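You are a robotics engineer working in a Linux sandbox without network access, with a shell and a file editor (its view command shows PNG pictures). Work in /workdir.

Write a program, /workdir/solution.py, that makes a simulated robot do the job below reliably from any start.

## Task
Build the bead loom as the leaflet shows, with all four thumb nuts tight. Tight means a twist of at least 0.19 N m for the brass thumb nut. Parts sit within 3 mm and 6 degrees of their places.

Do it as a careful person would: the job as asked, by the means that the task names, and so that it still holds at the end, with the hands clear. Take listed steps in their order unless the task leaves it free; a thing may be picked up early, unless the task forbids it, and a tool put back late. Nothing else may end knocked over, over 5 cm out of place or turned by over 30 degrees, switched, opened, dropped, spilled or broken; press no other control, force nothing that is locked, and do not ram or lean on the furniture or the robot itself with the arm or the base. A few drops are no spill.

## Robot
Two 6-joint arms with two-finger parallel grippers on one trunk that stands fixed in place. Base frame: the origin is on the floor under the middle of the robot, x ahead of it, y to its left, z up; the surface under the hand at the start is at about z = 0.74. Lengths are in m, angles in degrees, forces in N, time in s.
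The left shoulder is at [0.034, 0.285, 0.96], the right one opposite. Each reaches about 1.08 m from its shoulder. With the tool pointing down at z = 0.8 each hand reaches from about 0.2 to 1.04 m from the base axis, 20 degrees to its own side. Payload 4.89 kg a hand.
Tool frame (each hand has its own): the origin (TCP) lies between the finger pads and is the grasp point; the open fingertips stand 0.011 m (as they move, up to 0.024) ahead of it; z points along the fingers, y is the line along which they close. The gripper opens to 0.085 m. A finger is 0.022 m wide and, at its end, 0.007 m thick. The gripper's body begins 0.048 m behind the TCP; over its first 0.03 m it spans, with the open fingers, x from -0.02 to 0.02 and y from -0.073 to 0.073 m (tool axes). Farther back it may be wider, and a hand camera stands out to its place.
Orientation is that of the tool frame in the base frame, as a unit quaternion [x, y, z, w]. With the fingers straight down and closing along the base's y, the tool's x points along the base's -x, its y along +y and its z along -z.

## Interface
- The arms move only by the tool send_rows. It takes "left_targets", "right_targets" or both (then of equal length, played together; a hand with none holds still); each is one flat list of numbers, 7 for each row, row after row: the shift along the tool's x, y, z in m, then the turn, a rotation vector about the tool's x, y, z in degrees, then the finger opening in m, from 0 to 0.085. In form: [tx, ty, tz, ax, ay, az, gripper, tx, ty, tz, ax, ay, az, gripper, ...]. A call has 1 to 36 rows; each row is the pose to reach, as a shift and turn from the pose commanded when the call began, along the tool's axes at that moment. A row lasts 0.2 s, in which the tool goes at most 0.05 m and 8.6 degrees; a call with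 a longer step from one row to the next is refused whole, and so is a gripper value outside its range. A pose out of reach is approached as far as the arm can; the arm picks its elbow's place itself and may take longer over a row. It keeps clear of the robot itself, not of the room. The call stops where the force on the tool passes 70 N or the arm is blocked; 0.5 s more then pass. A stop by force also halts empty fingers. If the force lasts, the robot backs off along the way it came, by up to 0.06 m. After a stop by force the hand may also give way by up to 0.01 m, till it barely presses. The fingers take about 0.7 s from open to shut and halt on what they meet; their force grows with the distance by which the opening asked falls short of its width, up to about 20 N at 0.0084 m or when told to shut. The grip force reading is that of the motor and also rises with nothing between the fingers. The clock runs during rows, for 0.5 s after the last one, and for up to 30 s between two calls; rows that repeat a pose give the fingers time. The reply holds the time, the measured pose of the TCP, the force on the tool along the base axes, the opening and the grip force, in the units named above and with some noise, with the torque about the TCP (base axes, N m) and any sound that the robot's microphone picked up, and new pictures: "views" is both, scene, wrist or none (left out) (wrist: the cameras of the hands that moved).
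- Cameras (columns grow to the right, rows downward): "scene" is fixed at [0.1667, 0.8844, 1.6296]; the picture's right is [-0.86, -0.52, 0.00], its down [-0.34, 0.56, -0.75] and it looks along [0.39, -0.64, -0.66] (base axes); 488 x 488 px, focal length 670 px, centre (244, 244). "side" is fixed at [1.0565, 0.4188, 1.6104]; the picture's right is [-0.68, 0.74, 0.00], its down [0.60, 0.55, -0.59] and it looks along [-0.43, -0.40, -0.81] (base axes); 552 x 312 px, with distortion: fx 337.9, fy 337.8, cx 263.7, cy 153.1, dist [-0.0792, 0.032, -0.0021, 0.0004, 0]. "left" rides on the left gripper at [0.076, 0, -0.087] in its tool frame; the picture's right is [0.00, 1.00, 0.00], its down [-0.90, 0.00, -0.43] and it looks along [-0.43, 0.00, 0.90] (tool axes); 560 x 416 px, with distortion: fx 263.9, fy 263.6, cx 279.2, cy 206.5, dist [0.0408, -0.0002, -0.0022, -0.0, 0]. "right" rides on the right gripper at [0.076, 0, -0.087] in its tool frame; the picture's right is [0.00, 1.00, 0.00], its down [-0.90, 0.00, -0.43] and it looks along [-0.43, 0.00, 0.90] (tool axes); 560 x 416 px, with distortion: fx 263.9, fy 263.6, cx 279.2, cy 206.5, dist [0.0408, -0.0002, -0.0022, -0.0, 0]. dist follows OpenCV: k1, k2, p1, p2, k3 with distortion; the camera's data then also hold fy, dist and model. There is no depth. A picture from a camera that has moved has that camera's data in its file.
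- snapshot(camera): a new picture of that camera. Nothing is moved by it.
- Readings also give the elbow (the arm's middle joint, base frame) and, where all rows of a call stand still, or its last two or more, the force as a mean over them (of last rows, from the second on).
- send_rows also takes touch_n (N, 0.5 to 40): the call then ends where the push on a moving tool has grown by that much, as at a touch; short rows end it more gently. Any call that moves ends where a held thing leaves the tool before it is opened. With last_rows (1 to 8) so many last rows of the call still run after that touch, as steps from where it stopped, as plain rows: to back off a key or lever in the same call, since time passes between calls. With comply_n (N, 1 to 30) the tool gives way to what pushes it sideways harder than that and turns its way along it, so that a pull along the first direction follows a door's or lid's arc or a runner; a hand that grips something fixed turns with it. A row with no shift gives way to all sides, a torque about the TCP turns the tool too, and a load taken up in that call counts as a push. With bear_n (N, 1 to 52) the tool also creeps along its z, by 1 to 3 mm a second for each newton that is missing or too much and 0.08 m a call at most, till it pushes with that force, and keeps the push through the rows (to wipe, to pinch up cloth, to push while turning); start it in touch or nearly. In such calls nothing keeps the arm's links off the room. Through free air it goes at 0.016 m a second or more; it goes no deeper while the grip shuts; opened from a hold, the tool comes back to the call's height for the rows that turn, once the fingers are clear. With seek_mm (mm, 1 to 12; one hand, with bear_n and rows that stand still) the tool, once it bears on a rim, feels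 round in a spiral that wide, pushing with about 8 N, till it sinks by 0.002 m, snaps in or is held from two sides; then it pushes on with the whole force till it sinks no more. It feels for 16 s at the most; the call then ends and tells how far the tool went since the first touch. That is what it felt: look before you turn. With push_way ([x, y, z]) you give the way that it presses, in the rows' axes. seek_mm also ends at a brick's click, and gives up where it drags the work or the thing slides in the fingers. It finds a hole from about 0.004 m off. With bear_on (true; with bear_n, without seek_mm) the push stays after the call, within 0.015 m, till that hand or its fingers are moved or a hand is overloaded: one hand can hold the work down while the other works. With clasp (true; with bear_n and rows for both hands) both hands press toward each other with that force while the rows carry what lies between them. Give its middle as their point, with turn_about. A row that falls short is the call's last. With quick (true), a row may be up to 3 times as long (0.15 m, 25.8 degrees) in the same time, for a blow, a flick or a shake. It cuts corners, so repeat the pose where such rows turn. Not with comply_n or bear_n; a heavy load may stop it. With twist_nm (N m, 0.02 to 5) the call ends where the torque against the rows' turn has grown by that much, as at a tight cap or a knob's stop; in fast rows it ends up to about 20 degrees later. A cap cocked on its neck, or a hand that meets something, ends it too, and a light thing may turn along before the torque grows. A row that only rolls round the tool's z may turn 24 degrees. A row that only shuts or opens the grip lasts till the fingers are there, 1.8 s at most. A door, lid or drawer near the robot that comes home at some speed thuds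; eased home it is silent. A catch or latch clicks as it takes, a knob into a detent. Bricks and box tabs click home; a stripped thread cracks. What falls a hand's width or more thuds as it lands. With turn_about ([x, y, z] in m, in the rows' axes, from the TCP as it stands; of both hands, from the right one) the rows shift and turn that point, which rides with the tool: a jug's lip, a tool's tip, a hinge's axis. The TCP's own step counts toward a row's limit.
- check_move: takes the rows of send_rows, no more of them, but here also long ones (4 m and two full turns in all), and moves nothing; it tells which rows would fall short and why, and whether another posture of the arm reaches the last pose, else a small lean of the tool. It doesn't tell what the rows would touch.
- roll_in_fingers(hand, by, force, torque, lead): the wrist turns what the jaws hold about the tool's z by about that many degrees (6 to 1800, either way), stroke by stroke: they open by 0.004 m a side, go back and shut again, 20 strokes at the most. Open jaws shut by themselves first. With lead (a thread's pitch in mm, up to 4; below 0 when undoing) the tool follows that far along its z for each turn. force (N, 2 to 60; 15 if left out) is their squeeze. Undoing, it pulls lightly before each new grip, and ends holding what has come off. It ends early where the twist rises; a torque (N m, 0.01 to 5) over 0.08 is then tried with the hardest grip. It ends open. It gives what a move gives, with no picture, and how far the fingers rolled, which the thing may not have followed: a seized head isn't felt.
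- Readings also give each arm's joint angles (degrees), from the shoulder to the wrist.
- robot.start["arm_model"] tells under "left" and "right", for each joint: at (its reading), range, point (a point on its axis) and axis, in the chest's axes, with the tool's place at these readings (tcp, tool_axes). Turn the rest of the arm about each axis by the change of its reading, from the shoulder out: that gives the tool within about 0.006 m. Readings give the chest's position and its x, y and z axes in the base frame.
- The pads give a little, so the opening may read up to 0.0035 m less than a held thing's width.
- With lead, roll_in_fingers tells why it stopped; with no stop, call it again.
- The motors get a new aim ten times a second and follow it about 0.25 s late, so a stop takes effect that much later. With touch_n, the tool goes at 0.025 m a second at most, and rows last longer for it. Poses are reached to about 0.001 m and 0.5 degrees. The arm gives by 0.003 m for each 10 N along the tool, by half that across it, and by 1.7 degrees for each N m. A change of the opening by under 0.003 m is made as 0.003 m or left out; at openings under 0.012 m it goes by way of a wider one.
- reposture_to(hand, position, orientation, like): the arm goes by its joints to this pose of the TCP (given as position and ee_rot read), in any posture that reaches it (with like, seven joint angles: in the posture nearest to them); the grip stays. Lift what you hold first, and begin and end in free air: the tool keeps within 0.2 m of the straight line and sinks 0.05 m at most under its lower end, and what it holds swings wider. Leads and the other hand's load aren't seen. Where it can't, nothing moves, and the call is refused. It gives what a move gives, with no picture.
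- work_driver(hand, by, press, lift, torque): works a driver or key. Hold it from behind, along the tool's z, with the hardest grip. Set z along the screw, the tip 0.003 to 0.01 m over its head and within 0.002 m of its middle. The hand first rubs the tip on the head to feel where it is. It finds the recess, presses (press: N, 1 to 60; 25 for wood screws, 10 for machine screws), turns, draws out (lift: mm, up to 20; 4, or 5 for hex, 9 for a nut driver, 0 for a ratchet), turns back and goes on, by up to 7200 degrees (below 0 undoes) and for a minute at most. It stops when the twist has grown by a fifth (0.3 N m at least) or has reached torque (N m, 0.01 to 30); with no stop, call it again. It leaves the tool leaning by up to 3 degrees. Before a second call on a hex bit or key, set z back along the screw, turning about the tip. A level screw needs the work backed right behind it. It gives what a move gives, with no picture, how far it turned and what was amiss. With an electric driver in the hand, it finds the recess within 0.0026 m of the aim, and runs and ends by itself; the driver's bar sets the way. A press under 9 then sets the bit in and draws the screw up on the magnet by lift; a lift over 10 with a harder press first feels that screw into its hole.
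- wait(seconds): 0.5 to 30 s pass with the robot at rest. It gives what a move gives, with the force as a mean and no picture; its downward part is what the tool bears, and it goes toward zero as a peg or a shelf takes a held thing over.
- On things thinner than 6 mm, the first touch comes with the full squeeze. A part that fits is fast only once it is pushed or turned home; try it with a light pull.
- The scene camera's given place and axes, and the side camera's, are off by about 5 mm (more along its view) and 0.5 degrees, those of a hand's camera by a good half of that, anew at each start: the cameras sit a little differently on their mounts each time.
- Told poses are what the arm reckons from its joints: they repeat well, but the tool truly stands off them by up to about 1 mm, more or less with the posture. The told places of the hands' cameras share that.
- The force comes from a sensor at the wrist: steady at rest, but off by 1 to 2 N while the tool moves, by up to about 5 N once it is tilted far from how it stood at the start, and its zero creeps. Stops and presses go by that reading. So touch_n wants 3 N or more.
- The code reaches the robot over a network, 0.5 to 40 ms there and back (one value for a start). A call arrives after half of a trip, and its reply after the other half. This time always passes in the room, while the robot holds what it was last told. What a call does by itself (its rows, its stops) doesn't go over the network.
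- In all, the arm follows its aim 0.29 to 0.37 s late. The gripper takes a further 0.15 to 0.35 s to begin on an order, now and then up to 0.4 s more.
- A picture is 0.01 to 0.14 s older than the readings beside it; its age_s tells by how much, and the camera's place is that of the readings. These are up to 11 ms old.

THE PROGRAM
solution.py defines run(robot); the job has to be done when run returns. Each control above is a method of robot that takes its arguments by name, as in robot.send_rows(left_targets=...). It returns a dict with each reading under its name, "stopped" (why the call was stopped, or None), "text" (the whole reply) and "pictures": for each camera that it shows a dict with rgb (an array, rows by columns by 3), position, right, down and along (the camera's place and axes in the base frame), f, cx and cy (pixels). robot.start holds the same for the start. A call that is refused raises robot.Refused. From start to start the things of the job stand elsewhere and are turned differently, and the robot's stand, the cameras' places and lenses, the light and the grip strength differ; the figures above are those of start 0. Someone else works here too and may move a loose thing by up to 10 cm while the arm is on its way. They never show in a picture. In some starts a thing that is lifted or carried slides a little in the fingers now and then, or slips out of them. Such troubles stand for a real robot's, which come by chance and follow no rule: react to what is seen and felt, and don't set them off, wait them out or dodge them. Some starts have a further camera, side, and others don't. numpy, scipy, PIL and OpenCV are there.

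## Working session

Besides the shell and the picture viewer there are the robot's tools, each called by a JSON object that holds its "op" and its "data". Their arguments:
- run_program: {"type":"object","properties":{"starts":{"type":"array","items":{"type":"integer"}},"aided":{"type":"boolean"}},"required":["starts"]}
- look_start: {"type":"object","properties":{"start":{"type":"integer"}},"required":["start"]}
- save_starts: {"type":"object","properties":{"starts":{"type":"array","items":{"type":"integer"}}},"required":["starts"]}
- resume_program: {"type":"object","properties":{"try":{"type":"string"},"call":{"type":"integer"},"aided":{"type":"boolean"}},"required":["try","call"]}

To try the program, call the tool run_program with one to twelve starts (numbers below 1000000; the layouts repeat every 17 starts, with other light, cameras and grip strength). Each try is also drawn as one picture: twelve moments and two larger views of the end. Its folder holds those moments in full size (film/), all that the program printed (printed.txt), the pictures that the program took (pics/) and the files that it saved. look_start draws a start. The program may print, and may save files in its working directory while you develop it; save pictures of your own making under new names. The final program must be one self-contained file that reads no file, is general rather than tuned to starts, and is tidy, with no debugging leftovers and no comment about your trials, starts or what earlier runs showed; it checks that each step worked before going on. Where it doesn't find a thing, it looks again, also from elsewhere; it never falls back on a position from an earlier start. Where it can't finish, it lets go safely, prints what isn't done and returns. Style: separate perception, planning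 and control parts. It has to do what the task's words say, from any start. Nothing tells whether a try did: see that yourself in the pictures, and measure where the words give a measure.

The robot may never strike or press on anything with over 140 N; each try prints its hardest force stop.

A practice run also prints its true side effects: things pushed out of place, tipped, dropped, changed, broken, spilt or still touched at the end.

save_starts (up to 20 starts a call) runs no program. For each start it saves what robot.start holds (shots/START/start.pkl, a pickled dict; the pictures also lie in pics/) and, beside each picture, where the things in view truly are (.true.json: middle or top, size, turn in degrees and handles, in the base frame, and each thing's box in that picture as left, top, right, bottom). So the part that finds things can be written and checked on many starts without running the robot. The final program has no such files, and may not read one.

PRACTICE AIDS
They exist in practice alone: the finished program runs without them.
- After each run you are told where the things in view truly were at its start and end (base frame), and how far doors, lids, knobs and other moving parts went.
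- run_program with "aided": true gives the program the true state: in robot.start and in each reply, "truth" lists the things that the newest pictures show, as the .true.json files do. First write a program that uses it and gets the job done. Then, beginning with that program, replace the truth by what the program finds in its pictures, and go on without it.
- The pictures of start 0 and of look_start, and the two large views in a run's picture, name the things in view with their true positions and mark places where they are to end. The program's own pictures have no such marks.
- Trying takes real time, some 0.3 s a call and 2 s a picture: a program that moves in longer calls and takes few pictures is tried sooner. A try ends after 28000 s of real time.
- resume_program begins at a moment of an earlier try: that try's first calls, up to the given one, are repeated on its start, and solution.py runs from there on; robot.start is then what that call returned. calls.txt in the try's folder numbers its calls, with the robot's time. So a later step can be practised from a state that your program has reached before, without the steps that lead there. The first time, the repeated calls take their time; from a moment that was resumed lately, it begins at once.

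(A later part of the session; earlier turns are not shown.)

{"op": "run_program", "data": {"starts": [37,40,42,115,29,105,110,109], "aided": true}}

```text
start 37: the program ran to its end; ended at 1996 s after 342 calls; force stops 0; side effects: none; picture: runs/028_start37/film.png
truly, at the start (base frame, m): loom base middle [0.763, -0.137, 0.783], turned -88.0 degrees; loom cheek middle [0.64, 0.135, 0.769], turned -83.0 degrees; axle keeper middle [0.629, 0.229, 0.753], turned -83.0 degrees; loom cheek middle [0.698, 0.142, 0.769], turned -83.0 degrees; axle keeper middle [0.687, 0.236, 0.753], turned -83.0 degrees; loom cheek middle [0.756, 0.149, 0.769], turned -83.0 degrees; axle keeper middle [0.744, 0.243, 0.753], turned -83.0 degrees; loom cheek middle [0.813, 0.156, 0.769], turned -83.0 degrees; axle keeper middle [0.802, 0.25, 0.753], turned -83.0 degrees; warp roller middle [0.765, -0.341, 0.762], turned -91.0 degrees; spring bar middle [0.764, -0.385, 0.762], turned -91.0 degrees; warp roller middle [0.764, -0.429, 0.762], turned -91.0 degrees; spring bar middle [0.738, -0.482, 0.753], turned 118.0 degrees; bead dish middle [0.647, -0.467, 0.755], turned -1.0 degrees; brass thumb nut middle [0.61, -0.54, 0.747], turned 30.0 degrees; brass thumb nut middle [0.624, -0.391, 0.753], turned 89.0 degrees
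truly, at the end (base frame, m): loom base middle [0.763, -0.137, 0.783], turned -88.0 degrees; loom cheek middle [0.726, -0.243, 0.782], turned -88.0 degrees; axle keeper middle [0.629, 0.229, 0.753], turned -83.0 degrees; loom cheek middle [0.807, -0.241, 0.782], turned -88.0 degrees; axle keeper middle [0.687, 0.236, 0.753], turned -83.0 degrees; loom cheek middle [0.799, -0.031, 0.782], turned -88.0 degrees; axle keeper middle [0.744, 0.243, 0.753], turned -83.0 degrees; loom cheek middle [0.72, -0.033, 0.782], turned -88.0 degrees; axle keeper middle [0.802, 0.25, 0.753], turned -83.0 degrees; warp roller middle [0.765, -0.341, 0.762], turned -91.0 degrees; spring bar middle [0.76, -0.296, 0.747], turned 90.0 degrees; warp roller middle [0.764, -0.429, 0.762], turned -91.0 degrees; spring bar middle [0.766, -0.223, 0.796], turned 92.0 degrees; bead dish middle [0.763, -0.137, 0.768], turned -88.0 degrees; brass thumb nut middle [0.61, -0.54, 0.747], turned 30.0 degrees; brass thumb nut middle [0.624, -0.391, 0.753], turned 89.0 degrees
Trying again: the cheek slipped.
Trying again: the spring bar slipped.
Trying again: there is no spring bar to take where one was seen.
Trying again: there is no spring bar to take where one was seen.
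Trying again: there is no spring bar to take where one was seen.
Trying again: there is no spring bar to take where one was seen.
Trying again: there is no spring bar to take where one was seen.
Trying again: there is no spring bar to take where one was seen.
Trying again: there is no spring bar to take where one was seen.
Trying again: there is no spring bar to take where one was seen.
Trying again: there is no spring bar to take where one was seen.
Trying again: there is no spring bar to take where one was seen.
Trying again: there is no spring bar to take where one was seen.
Trying again: there is no spring bar to take where one was seen.
Trying again: there is no spring bar to take where one was seen.
Trying again: there is no spring bar to take where one was seen.
Trying again: there is no spring bar to take where one was seen.
Trying again: there is no spring bar to take where one was seen.
Trying again: there is no spring bar to take where one was seen.
Trying again: there is no spring bar to take where one was seen.

start 40: the program ran to its end; ended at 1902 s after 734 calls; force stops 0; side effects: none; picture: runs/028_start40/film.png
truly, at the start (base frame, m): loom base middle [0.652, -0.059, 0.783], turned -97.0 degrees; loom cheek middle [0.543, 0.179, 0.769], turned -89.0 degrees; axle keeper middle [0.542, 0.273, 0.753], turned -89.0 degrees; loom cheek middle [0.601, 0.179, 0.769], turned -89.0 degrees; axle keeper middle [0.6, 0.273, 0.753], turned -89.0 degrees; loom cheek middle [0.659, 0.18, 0.769], turned -89.0 degrees; axle keeper middle [0.658, 0.274, 0.753], turned -89.0 degrees; loom cheek middle [0.717, 0.18, 0.769], turned -89.0 degrees; axle keeper middle [0.716, 0.274, 0.753], turned -89.0 degrees; warp roller middle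 [0.743, -0.272, 0.763], turned 81.0 degrees; spring bar middle [0.693, -0.342, 0.762], turned -90.0 degrees; warp roller middle [0.704, -0.495, 0.758], turned 16.0 degrees; spring bar middle [0.664, -0.468, 0.759], turned 175.0 degrees; bead dish middle [0.577, -0.425, 0.755], turned 0.0 degrees; brass thumb nut middle [0.579, -0.49, 0.747], turned 162.0 degrees; brass thumb nut middle [0.557, -0.368, 0.753], turned -169.0 degrees
truly, at the end (base frame, m): loom base middle [0.651, -0.06, 0.783], turned -97.0 degrees; loom cheek middle [0.625, 0.049, 0.782], turned -98.0 degrees; axle keeper middle [0.625, 0.049, 0.807], turned -98.0 degrees; loom cheek middle [0.598, -0.159, 0.782], turned -97.0 degrees; axle keeper middle [0.599, -0.159, 0.807], turned -97.0 degrees; loom cheek middle [0.677, -0.17, 0.782], turned -97.0 degrees; axle keeper middle [0.677, -0.17, 0.807], turned -97.0 degrees; loom cheek middle [0.704, 0.039, 0.782], turned -97.0 degrees; axle keeper middle [0.705, 0.039, 0.807], turned -97.0 degrees; warp roller middle [0.667, 0.062, 0.796], turned 83.0 degrees; spring bar middle [0.641, -0.146, 0.796], turned -97.0 degrees; warp roller middle [0.635, -0.183, 0.796], turned 83.0 degrees; spring bar middle [0.661, 0.026, 0.796], turned 83.0 degrees; bead dish middle [0.651, -0.059, 0.768], turned -98.0 degrees; brass thumb nut middle [0.625, 0.049, 0.822], turned -157.0 degrees; brass thumb nut middle [0.598, -0.159, 0.822], turned -29.0 degrees
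Trying again: tumbled.
Trying again: the dish slipped.
Trying again: the roller slipped.
Trying again: the roller slipped.
Trying again: the nut slipped.

start 42: the program ran to its end; ended at 1697 s after 679 calls; force stops 0; side effects: none; picture: runs/028_start42/film.png
truly, at the start (base frame, m): loom base middle [0.768, -0.115, 0.783], turned -73.0 degrees; loom cheek middle [0.617, 0.153, 0.769], turned -96.0 degrees; axle keeper middle [0.628, 0.246, 0.753], turned -96.0 degrees; loom cheek middle [0.675, 0.147, 0.769], turned -96.0 degrees; axle keeper middle [0.685, 0.24, 0.753], turned -96.0 degrees; loom cheek middle [0.732, 0.14, 0.769], turned -96.0 degrees; axle keeper middle [0.743, 0.234, 0.753], turned -96.0 degrees; loom cheek middle [0.79, 0.134, 0.769], turned -96.0 degrees; axle keeper middle [0.8, 0.227, 0.753], turned -96.0 degrees; warp roller middle [0.754, -0.334, 0.762], turned -85.0 degrees; spring bar middle [0.758, -0.378, 0.762], turned -85.0 degrees; warp roller middle [0.762, -0.422, 0.762], turned -85.0 degrees; spring bar middle [0.766, -0.466, 0.762], turned -85.0 degrees; bead dish middle [0.628, -0.463, 0.755], turned 102.0 degrees; brass thumb nut middle [0.616, -0.354, 0.753], turned 95.0 degrees; brass thumb nut middle [0.62, -0.398, 0.753], turned 95.0 degrees
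truly, at the end (base frame, m): loom base middle [0.769, -0.116, 0.783], turned -74.0 degrees; loom cheek middle [0.7, -0.026, 0.782], turned -74.0 degrees; axle keeper middle [0.837, -0.205, 0.807], turned -74.0 degrees; loom cheek middle [0.76, -0.228, 0.782], turned -74.0 degrees; axle keeper middle [0.701, -0.026, 0.807], turned -74.0 degrees; loom cheek middle [0.837, -0.205, 0.782], turned -74.0 degrees; axle keeper middle [0.761, -0.228, 0.807], turned -74.0 degrees; loom cheek middle [0.777, -0.003, 0.782], turned -74.0 degrees; axle keeper middle [0.777, -0.003, 0.807], turned -73.0 degrees; warp roller middle [0.804, -0.235, 0.796], turned -74.0 degrees; spring bar middle [0.793, -0.198, 0.796], turned -74.0 degrees; warp roller middle [0.734, 0.003, 0.796], turned -74.0 degrees; spring bar middle [0.745, -0.033, 0.796], turned -74.0 degrees; bead dish middle [0.769, -0.116, 0.768], turned 107.0 degrees; brass thumb nut middle [0.76, -0.228, 0.822], turned -112.0 degrees; brass thumb nut middle [0.701, -0.026, 0.822], turned -139.0 degrees
Trying again: the keeper slipped.

start 115: the program ran to its end; ended at 2207 s after 835 calls; force stops 0; side effects: none; picture: runs/028_start115/film.png
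truly, at the start (base frame, m): loom base middle [0.821, -0.055, 0.783], turned -92.0 degrees; loom cheek middle [0.67, 0.2, 0.769], turned -90.0 degrees; axle keeper middle [0.67, 0.294, 0.753], turned -90.0 degrees; loom cheek middle [0.728, 0.2, 0.769], turned -90.0 degrees; axle keeper middle [0.728, 0.294, 0.753], turned -90.0 degrees; loom cheek middle [0.786, 0.2, 0.769], turned -90.0 degrees; axle keeper middle [0.786, 0.294, 0.753], turned -90.0 degrees; loom cheek middle [0.844, 0.2, 0.769], turned -90.0 degrees; axle keeper middle [0.844, 0.294, 0.753], turned -90.0 degrees; warp roller middle [0.813, -0.279, 0.762], turned -96.0 degrees; spring bar middle [0.808, -0.323, 0.762], turned -96.0 degrees; warp roller middle [0.803, -0.367, 0.762], turned -96.0 degrees; spring bar middle [0.799, -0.41, 0.762], turned -96.0 degrees; bead dish middle [0.684, -0.393, 0.755], turned -6.0 degrees; brass thumb nut middle [0.673, -0.271, 0.753], turned 84.0 degrees; brass thumb nut middle [0.662, -0.451, 0.749], turned -56.0 degrees
truly, at the end (base frame, m): loom base middle [0.822, -0.055, 0.783], turned -93.0 degrees; loom cheek middle [0.856, -0.162, 0.782], turned -93.0 degrees; axle keeper middle [0.777, -0.159, 0.807], turned -93.0 degrees; loom cheek middle [0.866, 0.048, 0.782], turned -93.0 degrees; axle keeper middle [0.856, -0.163, 0.807], turned -93.0 degrees; loom cheek middle [0.776, -0.158, 0.782], turned -93.0 degrees; axle keeper middle [0.787, 0.052, 0.807], turned -93.0 degrees; loom cheek middle [0.786, 0.052, 0.782], turned -93.0 degrees; axle keeper middle [0.866, 0.048, 0.807], turned -93.0 degrees; warp roller middle [0.816, -0.179, 0.796], turned -93.0 degrees; spring bar middle [0.818, -0.141, 0.796], turned -93.0 degrees; warp roller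 middle [0.827, 0.069, 0.796], turned -93.0 degrees; spring bar middle [0.826, 0.031, 0.796], turned 87.0 degrees; bead dish middle [0.821, -0.054, 0.768], turned 87.0 degrees; brass thumb nut middle [0.856, -0.162, 0.822], turned -149.0 degrees; brass thumb nut middle [0.866, 0.048, 0.822], turned 123.0 degrees
Trying again: the cheek slipped.
Trying again: the spring bar slipped.
Trying again: the fingers did not close on the spring bar.
Trying again: the fingers did not close on the spring bar.
Trying again: the fingers did not close on the spring bar.
Trying again: the keeper has moved.

start 29: the program ran to its end; ended at 1809 s after 702 calls; force stops 0; side effects: none; picture: runs/028_start29/film.png
truly, at the start (base frame, m): loom base middle [0.777, 0.07, 0.783], turned -86.0 degrees; loom cheek middle [0.57, 0.35, 0.769], turned -97.0 degrees; axle keeper middle [0.581, 0.443, 0.753], turned -97.0 degrees; loom cheek middle [0.628, 0.343, 0.769], turned -97.0 degrees; axle keeper middle [0.639, 0.436, 0.753], turned -97.0 degrees; loom cheek middle [0.685, 0.336, 0.769], turned -97.0 degrees; axle keeper middle [0.697, 0.429, 0.753], turned -97.0 degrees; loom cheek middle [0.743, 0.329, 0.769], turned -97.0 degrees; axle keeper middle [0.754, 0.422, 0.753], turned -97.0 degrees; warp roller middle [0.765, -0.144, 0.762], turned -86.0 degrees; spring bar middle [0.828, -0.334, 0.747], turned 91.0 degrees; warp roller middle [0.771, -0.231, 0.762], turned -86.0 degrees; spring bar middle [0.78, -0.35, 0.753], turned -69.0 degrees; bead dish middle [0.658, -0.278, 0.755], turned 4.0 degrees; brass thumb nut middle [0.614, -0.134, 0.754], turned -36.0 degrees; brass thumb nut middle [0.754, -0.19, 0.753], turned -52.0 degrees
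truly, at the end (base frame, m): loom base middle [0.777, 0.071, 0.783], turned -86.0 degrees; loom cheek middle [0.73, 0.173, 0.782], turned -86.0 degrees; axle keeper middle [0.731, 0.173, 0.807], turned -85.0 degrees; loom cheek middle [0.81, 0.178, 0.782], turned -86.0 degrees; axle keeper middle [0.81, 0.178, 0.807], turned -86.0 degrees; loom cheek middle [0.824, -0.032, 0.782], turned -86.0 degrees; axle keeper middle [0.744, -0.037, 0.807], turned -86.0 degrees; loom cheek middle [0.744, -0.037, 0.782], turned -86.0 degrees; axle keeper middle [0.824, -0.032, 0.807], turned -86.0 degrees; warp roller middle [0.785, -0.054, 0.796], turned -86.0 degrees; spring bar middle [0.772, 0.157, 0.796], turned -86.0 degrees; warp roller middle [0.769, 0.194, 0.796], turned -86.0 degrees; spring bar middle [0.784, -0.015, 0.796], turned -86.0 degrees; bead dish middle [0.777, 0.071, 0.768], turned -86.0 degrees; brass thumb nut middle [0.73, 0.173, 0.822], turned 88.0 degrees; brass thumb nut middle [0.824, -0.031, 0.822], turned 79.0 degrees
Trying again: the cheek slipped.
Trying again: the cheek slipped.
Trying again: the keeper slipped.
Trying again: the keeper has moved.
Trying again: the keeper slipped.

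start 105: the program ran to its end; ended at 1838 s after 726 calls; force stops 0; side effects: none; picture: runs/028_start105/film.png
truly, at the start (base frame, m): loom base middle [0.763, -0.136, 0.783], turned -88.0 degrees; loom cheek middle [0.64, 0.136, 0.769], turned -83.0 degrees; axle keeper middle [0.629, 0.229, 0.753], turned -83.0 degrees; loom cheek middle [0.698, 0.143, 0.769], turned -83.0 degrees; axle keeper middle [0.687, 0.236, 0.753], turned -83.0 degrees; loom cheek middle [0.756, 0.15, 0.769], turned -83.0 degrees; axle keeper middle [0.744, 0.243, 0.753], turned -83.0 degrees; loom cheek middle [0.813, 0.157, 0.769], turned -83.0 degrees; axle keeper middle [0.802, 0.25, 0.753], turned -83.0 degrees; warp roller middle [0.765, -0.341, 0.762], turned -91.0 degrees; spring bar middle [0.765, -0.385, 0.762], turned -91.0 degrees; warp roller middle [0.764, -0.429, 0.762], turned -91.0 degrees; spring bar middle [0.738, -0.481, 0.753], turned 118.0 degrees; bead dish middle [0.647, -0.466, 0.755], turned -1.0 degrees; brass thumb nut middle [0.61, -0.54, 0.747], turned 30.0 degrees; brass thumb nut middle [0.624, -0.391, 0.753], turned 89.0 degrees
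truly, at the end (base frame, m): loom base middle [0.763, -0.136, 0.783], turned -88.0 degrees; loom cheek middle [0.726, -0.242, 0.782], turned -88.0 degrees; axle keeper middle [0.806, -0.24, 0.807], turned -89.0 degrees; loom cheek middle [0.806, -0.24, 0.782], turned -88.0 degrees; axle keeper middle [0.8, -0.03, 0.807], turned -88.0 degrees; loom cheek middle [0.8, -0.03, 0.782], turned -88.0 degrees; axle keeper middle [0.726, -0.242, 0.807], turned -88.0 degrees; loom cheek middle [0.72, -0.033, 0.782], turned -88.0 degrees; axle keeper middle [0.719, -0.032, 0.807], turned -88.0 degrees; warp roller middle [0.767, -0.26, 0.796], turned -88.0 degrees; spring bar middle [0.765, -0.222, 0.796], turned -88.0 degrees; warp roller middle [0.758, -0.013, 0.796], turned -89.0 degrees; spring bar middle [0.761, -0.05, 0.796], turned 91.0 degrees; bead dish middle [0.763, -0.137, 0.768], turned -88.0 degrees; brass thumb nut middle [0.719, -0.032, 0.822], turned 105.0 degrees; brass thumb nut middle [0.799, -0.03, 0.822], turned -148.0 degrees
Trying again: the spring bar slipped.
Trying again: the keeper slipped.
Trying again: the keeper slipped.

start 110: the program ran to its end; ended at 3111 s after 966 calls; force stops 0; side effects: none; picture: runs/028_start110/film.png
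truly, at the start (base frame, m): loom base middle [0.768, -0.116, 0.783], turned -73.0 degrees; loom cheek middle [0.617, 0.153, 0.769], turned -96.0 degrees; axle keeper middle [0.628, 0.246, 0.753], turned -96.0 degrees; loom cheek middle [0.675, 0.146, 0.769], turned -96.0 degrees; axle keeper middle [0.685, 0.24, 0.753], turned -96.0 degrees; loom cheek middle [0.732, 0.14, 0.769], turned -96.0 degrees; axle keeper middle [0.743, 0.233, 0.753], turned -96.0 degrees; loom cheek middle [0.79, 0.133, 0.769], turned -96.0 degrees; axle keeper middle [0.801, 0.227, 0.753], turned -96.0 degrees; warp roller middle [0.754, -0.334, 0.762], turned -85.0 degrees; spring bar middle [0.758, -0.378, 0.762], turned -85.0 degrees; warp roller middle [0.762, -0.422, 0.762], turned -85.0 degrees; spring bar middle [0.766, -0.466, 0.762], turned -85.0 degrees; bead dish middle [0.628, -0.463, 0.755], turned 102.0 degrees; brass thumb nut middle [0.615, -0.354, 0.753], turned 95.0 degrees; brass thumb nut middle [0.619, -0.399, 0.753], turned 95.0 degrees
truly, at the end (base frame, m): loom base middle [0.707, -0.316, 0.789], turned 145.0 degrees; loom cheek middle [0.816, -0.343, 0.789], turned 145.0 degrees; axle keeper middle [0.816, -0.341, 0.814], turned -34.0 degrees; loom cheek middle [0.643, -0.224, 0.783], turned 145.0 degrees; axle keeper middle [0.644, -0.222, 0.809], turned 145.0 degrees; loom cheek middle [0.598, -0.289, 0.787], turned 145.0 degrees; axle keeper middle [0.771, -0.407, 0.818], turned 145.0 degrees; loom cheek middle [0.771, -0.409, 0.792], turned 146.0 degrees; axle keeper middle [0.598, -0.288, 0.812], turned 145.0 degrees; warp roller middle [0.605, -0.246, 0.799], turned 145.0 degrees; spring bar middle [0.636, -0.267, 0.8], turned -35.0 degrees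; warp roller middle [0.809, -0.385, 0.805], turned 146.0 degrees; spring bar middle [0.778, -0.363, 0.804], turned 146.0 degrees; bead dish middle [0.707, -0.316, 0.774], turned -35.0 degrees; brass thumb nut middle [0.644, -0.221, 0.823], turned 109.0 degrees; brass thumb nut middle [0.771, -0.406, 0.832], turned 87.0 degrees
Trying again: the cheek slipped.
Trying again: the dish has moved.
Trying again: the keeper slipped.
Trying again: the keeper slipped.
Trying again: the nut slipped.
Trying again: the fingers did not close on the nut.
Trying again: there is no nut to take where one was seen.
Trying again: there is no nut to take where one was seen.
Trying again: the nut has moved.
Trying again: there is no nut to take where one was seen.
Trying again: there is no nut to take where one was seen.
Trying again: there is no nut to take where one was seen.
Trying again: there is no nut to take where one was seen.
Trying again: there is no nut to take where one was seen.
Trying again: there is no nut to take where one was seen.
Trying again: there is no nut to take where one was seen.
Trying again: the nut has moved.
Trying again: there is no nut to take where one was seen.
Trying again: the nut has moved.
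Trying again: the nut has moved.
Trying again: there is no nut to take where one was seen.
Trying again: the right hand did not arrive.
Trying again: the right hand did not arrive.

start 109: the program ran to its end; ended at 1954 s after 755 calls; force stops 0; side effects: none; picture: runs/028_start109/film.png
truly, at the start (base frame, m): loom base middle [0.757, -0.06, 0.783], turned -79.0 degrees; loom cheek middle [0.637, 0.196, 0.769], turned -92.0 degrees; axle keeper middle [0.64, 0.29, 0.753], turned -92.0 degrees; loom cheek middle [0.695, 0.194, 0.769], turned -92.0 degrees; axle keeper middle [0.698, 0.288, 0.753], turned -92.0 degrees; loom cheek middle [0.753, 0.192, 0.769], turned -92.0 degrees; axle keeper middle [0.756, 0.286, 0.753], turned -92.0 degrees; loom cheek middle [0.811, 0.191, 0.769], turned -92.0 degrees; axle keeper middle [0.814, 0.285, 0.753], turned -92.0 degrees; warp roller middle [0.771, -0.294, 0.759], turned 126.0 degrees; spring bar middle [0.753, -0.346, 0.762], turned -92.0 degrees; warp roller middle [0.751, -0.39, 0.762], turned -92.0 degrees; spring bar middle [0.787, -0.51, 0.747], turned 108.0 degrees; bead dish middle [0.634, -0.424, 0.755], turned -2.0 degrees; brass thumb nut middle [0.615, -0.303, 0.753], turned 88.0 degrees; brass thumb nut middle [0.625, -0.486, 0.748], turned -151.0 degrees
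truly, at the end (base frame, m): loom base middle [0.756, -0.06, 0.783], turned -79.0 degrees; loom cheek middle [0.816, -0.155, 0.782], turned -79.0 degrees; axle keeper middle [0.738, -0.171, 0.807], turned -79.0 degrees; loom cheek middle [0.696, 0.035, 0.782], turned -79.0 degrees; axle keeper middle [0.697, 0.035, 0.807], turned -79.0 degrees; loom cheek middle [0.775, 0.05, 0.782], turned -79.0 degrees; axle keeper middle [0.816, -0.155, 0.807], turned -79.0 degrees; loom cheek middle [0.737, -0.171, 0.782], turned -79.0 degrees; axle keeper middle [0.775, 0.051, 0.807], turned -79.0 degrees; warp roller middle [0.732, 0.062, 0.796], turned 101.0 degrees; spring bar middle [0.774, -0.145, 0.796], turned -79.0 degrees; warp roller middle [0.78, -0.182, 0.796], turned -79.0 degrees; spring bar middle [0.74, 0.024, 0.796], turned 101.0 degrees; bead dish middle [0.757, -0.061, 0.768], turned -79.0 degrees; brass thumb nut middle [0.737, -0.171, 0.822], turned -151.0 degrees; brass thumb nut middle [0.697, 0.035, 0.822], turned -100.0 degrees
Trying again: tumbled.
Trying again: the cheek slipped.
Trying again: the cheek slipped.
Trying again: the cheek slipped.
Trying again: the nut slipped.
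```

```bash
cd /workdir; grep -v "^\[.*\]    \." runs/028_start110/log.txt | awk '/PLAN 1[3-6]/{f=1} f' | cut -c1-200 | head -150
```

```text
[ 1263 #412] PLAN 13 nut right seat cost 0.9 lean 0 w 24 open 38 yaw -33 tilt 0->0 endlean 0 at [ 659.8 -349.6  751.9] truth-est [-44.8  -4.4   1.1] yaw 95.0 tilt 0
[ 1277 #415]  hover True [ 0.1 -0.   0. ] 0.73
[ 1282 #417]  held  [ 0.1 -0.1 -1. ] pitch -1.4 0.66->0.80 w 24.8 truth-est [-45.   -4.6   1.1] yaw 95.0 tilt 0
[ 1290 #419] DROP nut row 0 of 6
[ 1292 #420] SETBACK the nut slipped [ 835.6 -204.1  871. ]
[ 1308 #427]  inspect [ 835.6 -204.1] 210 missing ['nut'] 2s
[ 1318 #430]  inspect [ 835.6 -204.1] 120 missing ['nut'] 2s
[ 1330 #433]  inspect [ 663.9 -394.5] 120 missing ['nut'] 7s
[ 1330 #433] PLAN 13 nut right seat cost 0.7 lean 0 w 24 open 38 yaw -4 tilt 0->0 endlean 0 at [ 663.8 -394.5  751.9] truth-est [-44.8  -4.5   1.1] yaw 95.0 tilt 0
[ 1345 #436]  hover True [-0.  0.  0.] 0.74
[ 1350 #438]  held  [ 0. -0. -1.] pitch -1.8 0.59->0.74 w 24.5 truth-est [-44.8  -4.3   1.1] yaw 95.0 tilt 0
[ 1358 #441]  held  [ 0.  -0.  -0.1] pitch 1.5 0.75->0.77 w 24.5 truth-est [-220.8 -149.1  -93.7] yaw 95.0 tilt 0
[ 1358 #441]  track True 1 [ 0.2 -1.2  0. ] 0.02 0.70
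[ 1362 #443]  inserted 5.4 in 4 calls
[ 1516 #538]  twist 0.254 in 95 calls, grip 21.8
[ 1530 #543]  track True 3 [-0.5 -0.6  0. ] 0.56 0.76
[ 1530 #543]  SEATED 13 True 0.67 [0.2 0.3 1.2] truth-est [-220.2 -147.1  -67.9] yaw 95.0 tilt 0
[ 1541 #546]  inspect [ 615.  -353.6] 120 missing ['nut'] 4s
[ 1541 #546] PLAN 14 nut right seat cost 0.9 lean 0 w 24 open 38 yaw -37 tilt 0->0 endlean 0 at [ 615.  -353.5  751.9] truth-est [ 0.  -0.5  1.1] yaw 95.0 tilt 0
[ 1554 #549]  hover True [-0.  -0.1  0. ] 0.74
[ 1560 #551]  held  [ 0.1 -0.1 -0.7] pitch -1.6 0.69->0.76 w 24.8 truth-est [-0.  -0.5  1.1] yaw 95.0 tilt 1
[ 1569 #555]  held  [-0.   0.1 -0.3] pitch 0.3 0.75->0.79 w 24.8 truth-est [-0.3 -0.2  0.8] yaw -83.0 tilt 0
[ 1569 #555]  track True 1 [ 0.4 -0.6  0. ] 0.05 0.72
[ 1573 #557]  inserted 5.8 in 5 calls
[ 1703 #635]  twist 0.269 in 78 calls, grip 21.5
[ 1716 #640]  SEATED 14 True 0.74 [ 0.1 -0.2  0.2] truth-est [ 0.5 -0.6  1.1] yaw -110.0 tilt 0
[ 1726 #643]  inspect [ 618.8 -398.5] 120 missing ['nut'] 2s
[ 1726 #643] PLAN 15 nut right seat cost 0.8 lean 0 w 24 open 38 yaw -0 tilt 0->0 endlean 0 at [ 618.9 -398.6  751.9] truth-est [ 0.1 -0.4  1.1] yaw 95.0 tilt 0
[ 1738 #646]  hover True [-0.   0.1 -0. ] 0.79
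[ 1743 #648]  held  [ 0.1 -0.  -0.6] pitch -1.8 0.74->0.79 w 24.8 truth-est [ 0.1 -0.5  1.1] yaw 95.0 tilt 0
[ 1752 #651]  held  [ 0.1  0.  -0.3] pitch 0.1 0.74->0.76 w 24.8 truth-est [-0.1  0.5  0.6] yaw -110.0 tilt 0
[ 1755 #653]  inserted 5.9 in 4 calls
[ 1883 #727]  twist 0.295 in 74 calls, grip 21.4
[ 1894 #732]  SEATED 15 True 0.68 [0.2 0.1 0.8] truth-est [ 0.9 -0.6  1.1] yaw -132.0 tilt 0
[ 1904 #735]  inspect [ 835.6 -204.1] 210 missing ['nut'] 1s
[ 1920 #739]  inspect [579.4  15. ] 210 missing ['nut'] 0s
[ 1935 #743]  inspect [ 837.5 -204. ] 210 missing ['nut'] 2s
[ 1947 #746]  inspect [ 627.4 -462.7] 210 missing ['nut'] 2s
[ 1958 #749]  inspect [ 836.5 -204.6] 210 missing ['nut'] 2s
[ 1969 #752]  inspect [ 709.8 -410.1] 210 missing [] 9s | nut [ 810.6 -234.5  770.9] tilt 43
[ 1999 #755]  inspect [ 810.6 -234.5] 120 missing [] 2s | nut [ 810.6 -235.   771.8] tilt 45
[ 1999 #755] PLAN 16 nut right mat cost 44.5 lean 0 w 24 open 28 yaw 109 tilt 45->0 endlean 0 at [ 810.6 -235.   771.8] truth-est [-51.6   6.   50.2] yaw -110.0 tilt 0
[ 2015 #758]  hover True [ 0. -0. -0.] 0.75
[ 2020 #759]  stop [-162.2   -8.1   48.4] yaw 108.8 F [ 1.3 -0.1  1.8] Tz 0.15 w 28.0  the force on the tool changed by as much as was a
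[ 2024 #761] SETBACK the fingers did not close on the nut [ 810.7 -235.   771.8]
[ 2037 #766]  inspect [ 810.7 -235. ] 210 missing [] 3s | nut [ 810.7 -234.8  770.8] tilt 50
[ 2054 #769]  inspect [ 810.7 -234.8] 120 missing [] 2s | nut [ 810.2 -234.7  771.3] tilt 47
[ 2054 #769] SETBACK there is no nut to take where one was seen [ 810.7 -234.8  770.8]
[ 2069 #772]  inspect [ 810.7 -234.8] 210 missing [] 3s | nut [ 810.  -237.6  775.9] tilt 155
[ 2092 #775]  inspect [ 810.  -237.6] 120 missing [] 2s | nut [ 808.9 -237.   776.7] tilt 150
[ 2092 #775] SETBACK there is no nut to take where one was seen [ 810.  -237.6  775.9]
[ 2109 #778]  inspect [ 810.  -237.6] 210 missing [] 3s | nut [ 809.7 -236.9  774.4] tilt 159
[ 2134 #781]  inspect [ 809.7 -236.9] 120 missing [] 3s
[ 2134 #781] PLAN 16 nut right mat cost 27.6 lean -15 w 24 open 28 yaw 14 tilt 24->0 endlean 15 at [ 811.2 -236.6  772.9] truth-est [-52.2   7.6  49.1] yaw -110.0 tilt 0
[ 2162 #784]  hover False [0. 0. 0.] 0.01
[ 2162 #784] SETBACK the nut has moved [ 811.2 -236.6  772.9]
[ 2176 #789]  inspect [ 811.2 -236.6] 210 missing [] 5s | nut [ 811.4 -236.8  770.7] tilt 28
[ 2206 #792]  inspect [ 811.4 -236.8] 120 missing [] 2s | nut [ 810.7 -234.7  772.2] tilt 48
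[ 2206 #792] SETBACK there is no nut to take where one was seen [ 811.4 -236.8  770.7]
[ 2256 #808]  inspect [ 709.7 -409.9] 210 missing [] 0s | nut [ 810.7 -234.7  772.2] tilt 48
[ 2273 #812]  inspect [710.9 189.7] 210 missing [] 0s
[ 2273 #812] survey [ 767.6 -117.3  738.9] 106.1 bias [ 0.1 -0.6 -0.9] trays 2 ends 805.0 775.0 missing []
[ 2288 #816]  inspect [ 811.4 -236.8] 210 missing [] 2s | nut [ 810.3 -235.3  771.8] tilt 48
[ 2303 #819]  inspect [ 810.3 -235.3] 120 missing [] 2s | nut [ 810.1 -237.7  776.5] tilt 144
[ 2303 #819] SETBACK there is no nut to take where one was seen [ 810.3 -235.3  771.8]
[ 2323 #822]  inspect [ 810.3 -235.3] 210 missing [] 3s | nut [ 810.7 -234.8  770.8] tilt 46
[ 2340 #825]  inspect [ 810.7 -234.8] 120 missing [] 2s | nut [ 810.4 -234.8  771.8] tilt 44
[ 2340 #825] SETBACK there is no nut to take where one was seen [ 810.7 -234.8  770.8]
[ 2359 #828]  inspect [ 810.7 -234.8] 210 missing [] 3s | nut [ 810.3 -234.5  771.3] tilt 50
[ 2375 #831]  inspect [ 810.3 -234.5] 120 missing [] 3s | nut [ 810.4 -234.6  771. ] tilt 47
[ 2375 #831] SETBACK there is no nut to take where one was seen [ 810.3 -234.5  771.3]
[ 2391 #834]  inspect [ 810.3 -234.5] 210 missing [] 3s | nut [ 810.7 -235.   771.5] tilt 53
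[ 2408 #837]  inspect [ 810.7 -235. ] 120 missing [] 3s | nut [ 810.7 -234.5  771.2] tilt 48
[ 2408 #837] SETBACK there is no nut to take where one was seen [ 810.7 -235.   771.5]
[ 2424 #840]  inspect [ 810.7 -235. ] 210 missing [] 3s | nut [ 810.5 -234.7  770.6] tilt 43
[ 2449 #843]  inspect [ 810.5 -234.7] 120 missing [] 2s | nut [ 810.6 -234.9  771.4] tilt 44
[ 2449 #843] SETBACK there is no nut to take where one was seen [ 810.5 -234.7  770.6]
[ 2508 #859]  inspect [ 709.6 -410. ] 210 missing [] 0s | nut [ 810.6 -234.9  771.4] tilt 44
[ 2523 #863]  inspect [711.1 189.8] 210 missing [] 0s
[ 2523 #863] survey [ 767.7 -117.2  739. ] 106.0 bias [ 0.1 -0.6 -0.9] trays 2 ends 800.0 775.0 missing []
[ 2539 #867]  inspect [ 810.5 -234.7] 210 missing [] 3s | nut [ 809.9 -236.   770.2] tilt 29
[ 2564 #870]  inspect [ 809.9 -236. ] 120 missing [] 2s | nut [ 809.8 -236.2  772.3] tilt 27
[ 2564 #870] SETBACK there is no nut to take where one was seen [ 809.9 -236.   770.2]
[ 2585 #873]  inspect [ 809.9 -236. ] 210 missing [] 2s
[ 2618 #876]  inspect [ 810.6 -236.7] 120 missing [] 2s
[ 2618 #876] PLAN 16 nut right mat cost 20.0 lean -15 w 24 open 28 yaw 26 tilt 14->0 endlean 15 at [ 810.7 -237.   773.4] truth-est [-51.7   8.   48.6] yaw -110.0 tilt 0
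[ 2657 #879]  hover False [0. 0. 0.] 0.20
[ 2657 #879] SETBACK the nut has moved [ 810.7 -237.   773.4]
[ 2670 #884]  inspect [ 810.7 -237. ] 210 missing [] 3s | nut [ 810.1 -234.7  770.3] tilt 41
[ 2693 #887]  inspect [ 810.1 -234.7] 120 missing [] 2s | nut [ 810.2 -234.7  771.3] tilt 46
[ 2693 #887] SETBACK there is no nut to take where one was seen [ 810.1 -234.7  770.3]
[ 2709 #890]  inspect [ 810.1 -234.7] 210 missing [] 3s | nut [ 811.3 -235.9  769.9] tilt 37
[ 2732 #893]  inspect [ 811.3 -235.9] 120 missing [] 3s
[ 2732 #893] PLAN 16 nut right mat cost 28.4 lean -15 w 24 open 28 yaw 13 tilt 19->0 endlean 15 at [ 811.1 -237.4  772.9] truth-est [-52.1   8.4  49.1] yaw -110.0 tilt 0
[ 2770 #896]  hover False [0. 0. 0.] 0.02
[ 2770 #896] SETBACK the nut has moved [ 811.1 -237.4  772.9]
[ 2783 #901]  inspect [ 811.1 -237.4] 210 missing [] 2s | nut [ 810.9 -236.6  773. ] tilt 29
[ 2806 #904]  inspect [ 810.9 -236.6] 120 missing [] 2s | nut [ 811.1 -237.   773.8] tilt 31
[ 2806 #904] PLAN 16 nut right mat cost 4.8 lean -30 w 24 open 28 yaw 11 tilt 31->0 endlean 30 at [ 811.1 -237.   773.8] truth-est [-52.1   8.   48.2] yaw -110.0 tilt 0
[ 2825 #907]  hover False [0. 0. 0.] 0.07
[ 2825 #907] SETBACK the nut has moved [ 811.1 -237.   773.8]
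[ 2873 #925]  inspect [ 709.7 -409.9] 210 missing [] 0s | nut [ 811.1 -237.   773.8] tilt 31
[ 2888 #929]  inspect [711. 190.] 210 missing [] 0s
[ 2888 #929] survey [ 767.6 -117.3  739. ] 106.0 bias [ 0.1 -0.6 -0.9] trays 2 ends 805.0 775.0 missing []
[ 2904 #933]  inspect [ 811.1 -237. ] 210 missing [] 4s | nut [ 810.7 -234.6  769.9] tilt 44
[ 2930 #936]  inspect [ 810.7 -234.6] 120 missing [] 2s | nut [ 810.6 -234.9  771.7] tilt 43
[ 2930 #936] SETBACK there is no nut to take where one was seen [ 810.7 -234.6  769.9]
[ 2953 #939]  inspect [ 810.7 -234.6] 210 missing [] 3s
[ 2978 #942]  inspect [ 809.8 -236.3] 120 missing [] 2s
[ 2978 #942] PLAN 16 nut right mat cost 34.1 lean 30 w 24 open 28 yaw 30 tilt 22->0 endlean 30 at [ 809.8 -237.7  772.5] truth-est [-50.8   8.7  49.5] yaw -110.0 tilt 0
[ 3000 #945]  stop [-109.4  -54.5  115.6] yaw 29.8 F [-0.4  1.2  1.2] Tz -0.02 w 28.3  the force on the tool changed by as much as was a
[ 3000 #945] SETBACK the right hand did not arrive [ 850.1 -207.4  854.6]
[ 3012 #950]  inspect [ 850.1 -207.4] 210 missing [] 2s
[ 3049 #953]  inspect [ 811.1 -237.2] 120 missing [] 2s
[ 3049 #953] PLAN 16 nut right mat cost 48.2 lean -15 w 24 open 28 yaw 16 tilt 20->0 endlean 15 at [ 810.8 -237.6  773.5] truth-est [-51.8   8.6  48.5] yaw -110.0 tilt 0
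[ 3082 #956]  hover True [-0.2 -0.1  0. ] 0.32
[ 3089 #958]  held  [-3.   0.   4.8] pitch 0.5 0.13->0.18 w 21.7 truth-est [-52.2  10.7  47.8] yaw -110.0 tilt 0
[ 3100 #961]  stop [-74.1 185.2  72.6] yaw -133.6 F [ 2.3  2.1 -5.4] Tz 0.49 w 22.7  the force on the tool changed by as much as was a
[ 3100 #961] SETBACK the right hand did not arrive [ 605.3 -244.4  836.5]
[ 3103 #963]  stop [-74.1 185.1  53. ] yaw -134.0 F [ 2.2  2.6 -4.6] Tz 0.61 w 22.7  the force on the tool changed by as much as was a
[ 3111 #966] END 16 real 4268s cpu 757s mem 402MB
```

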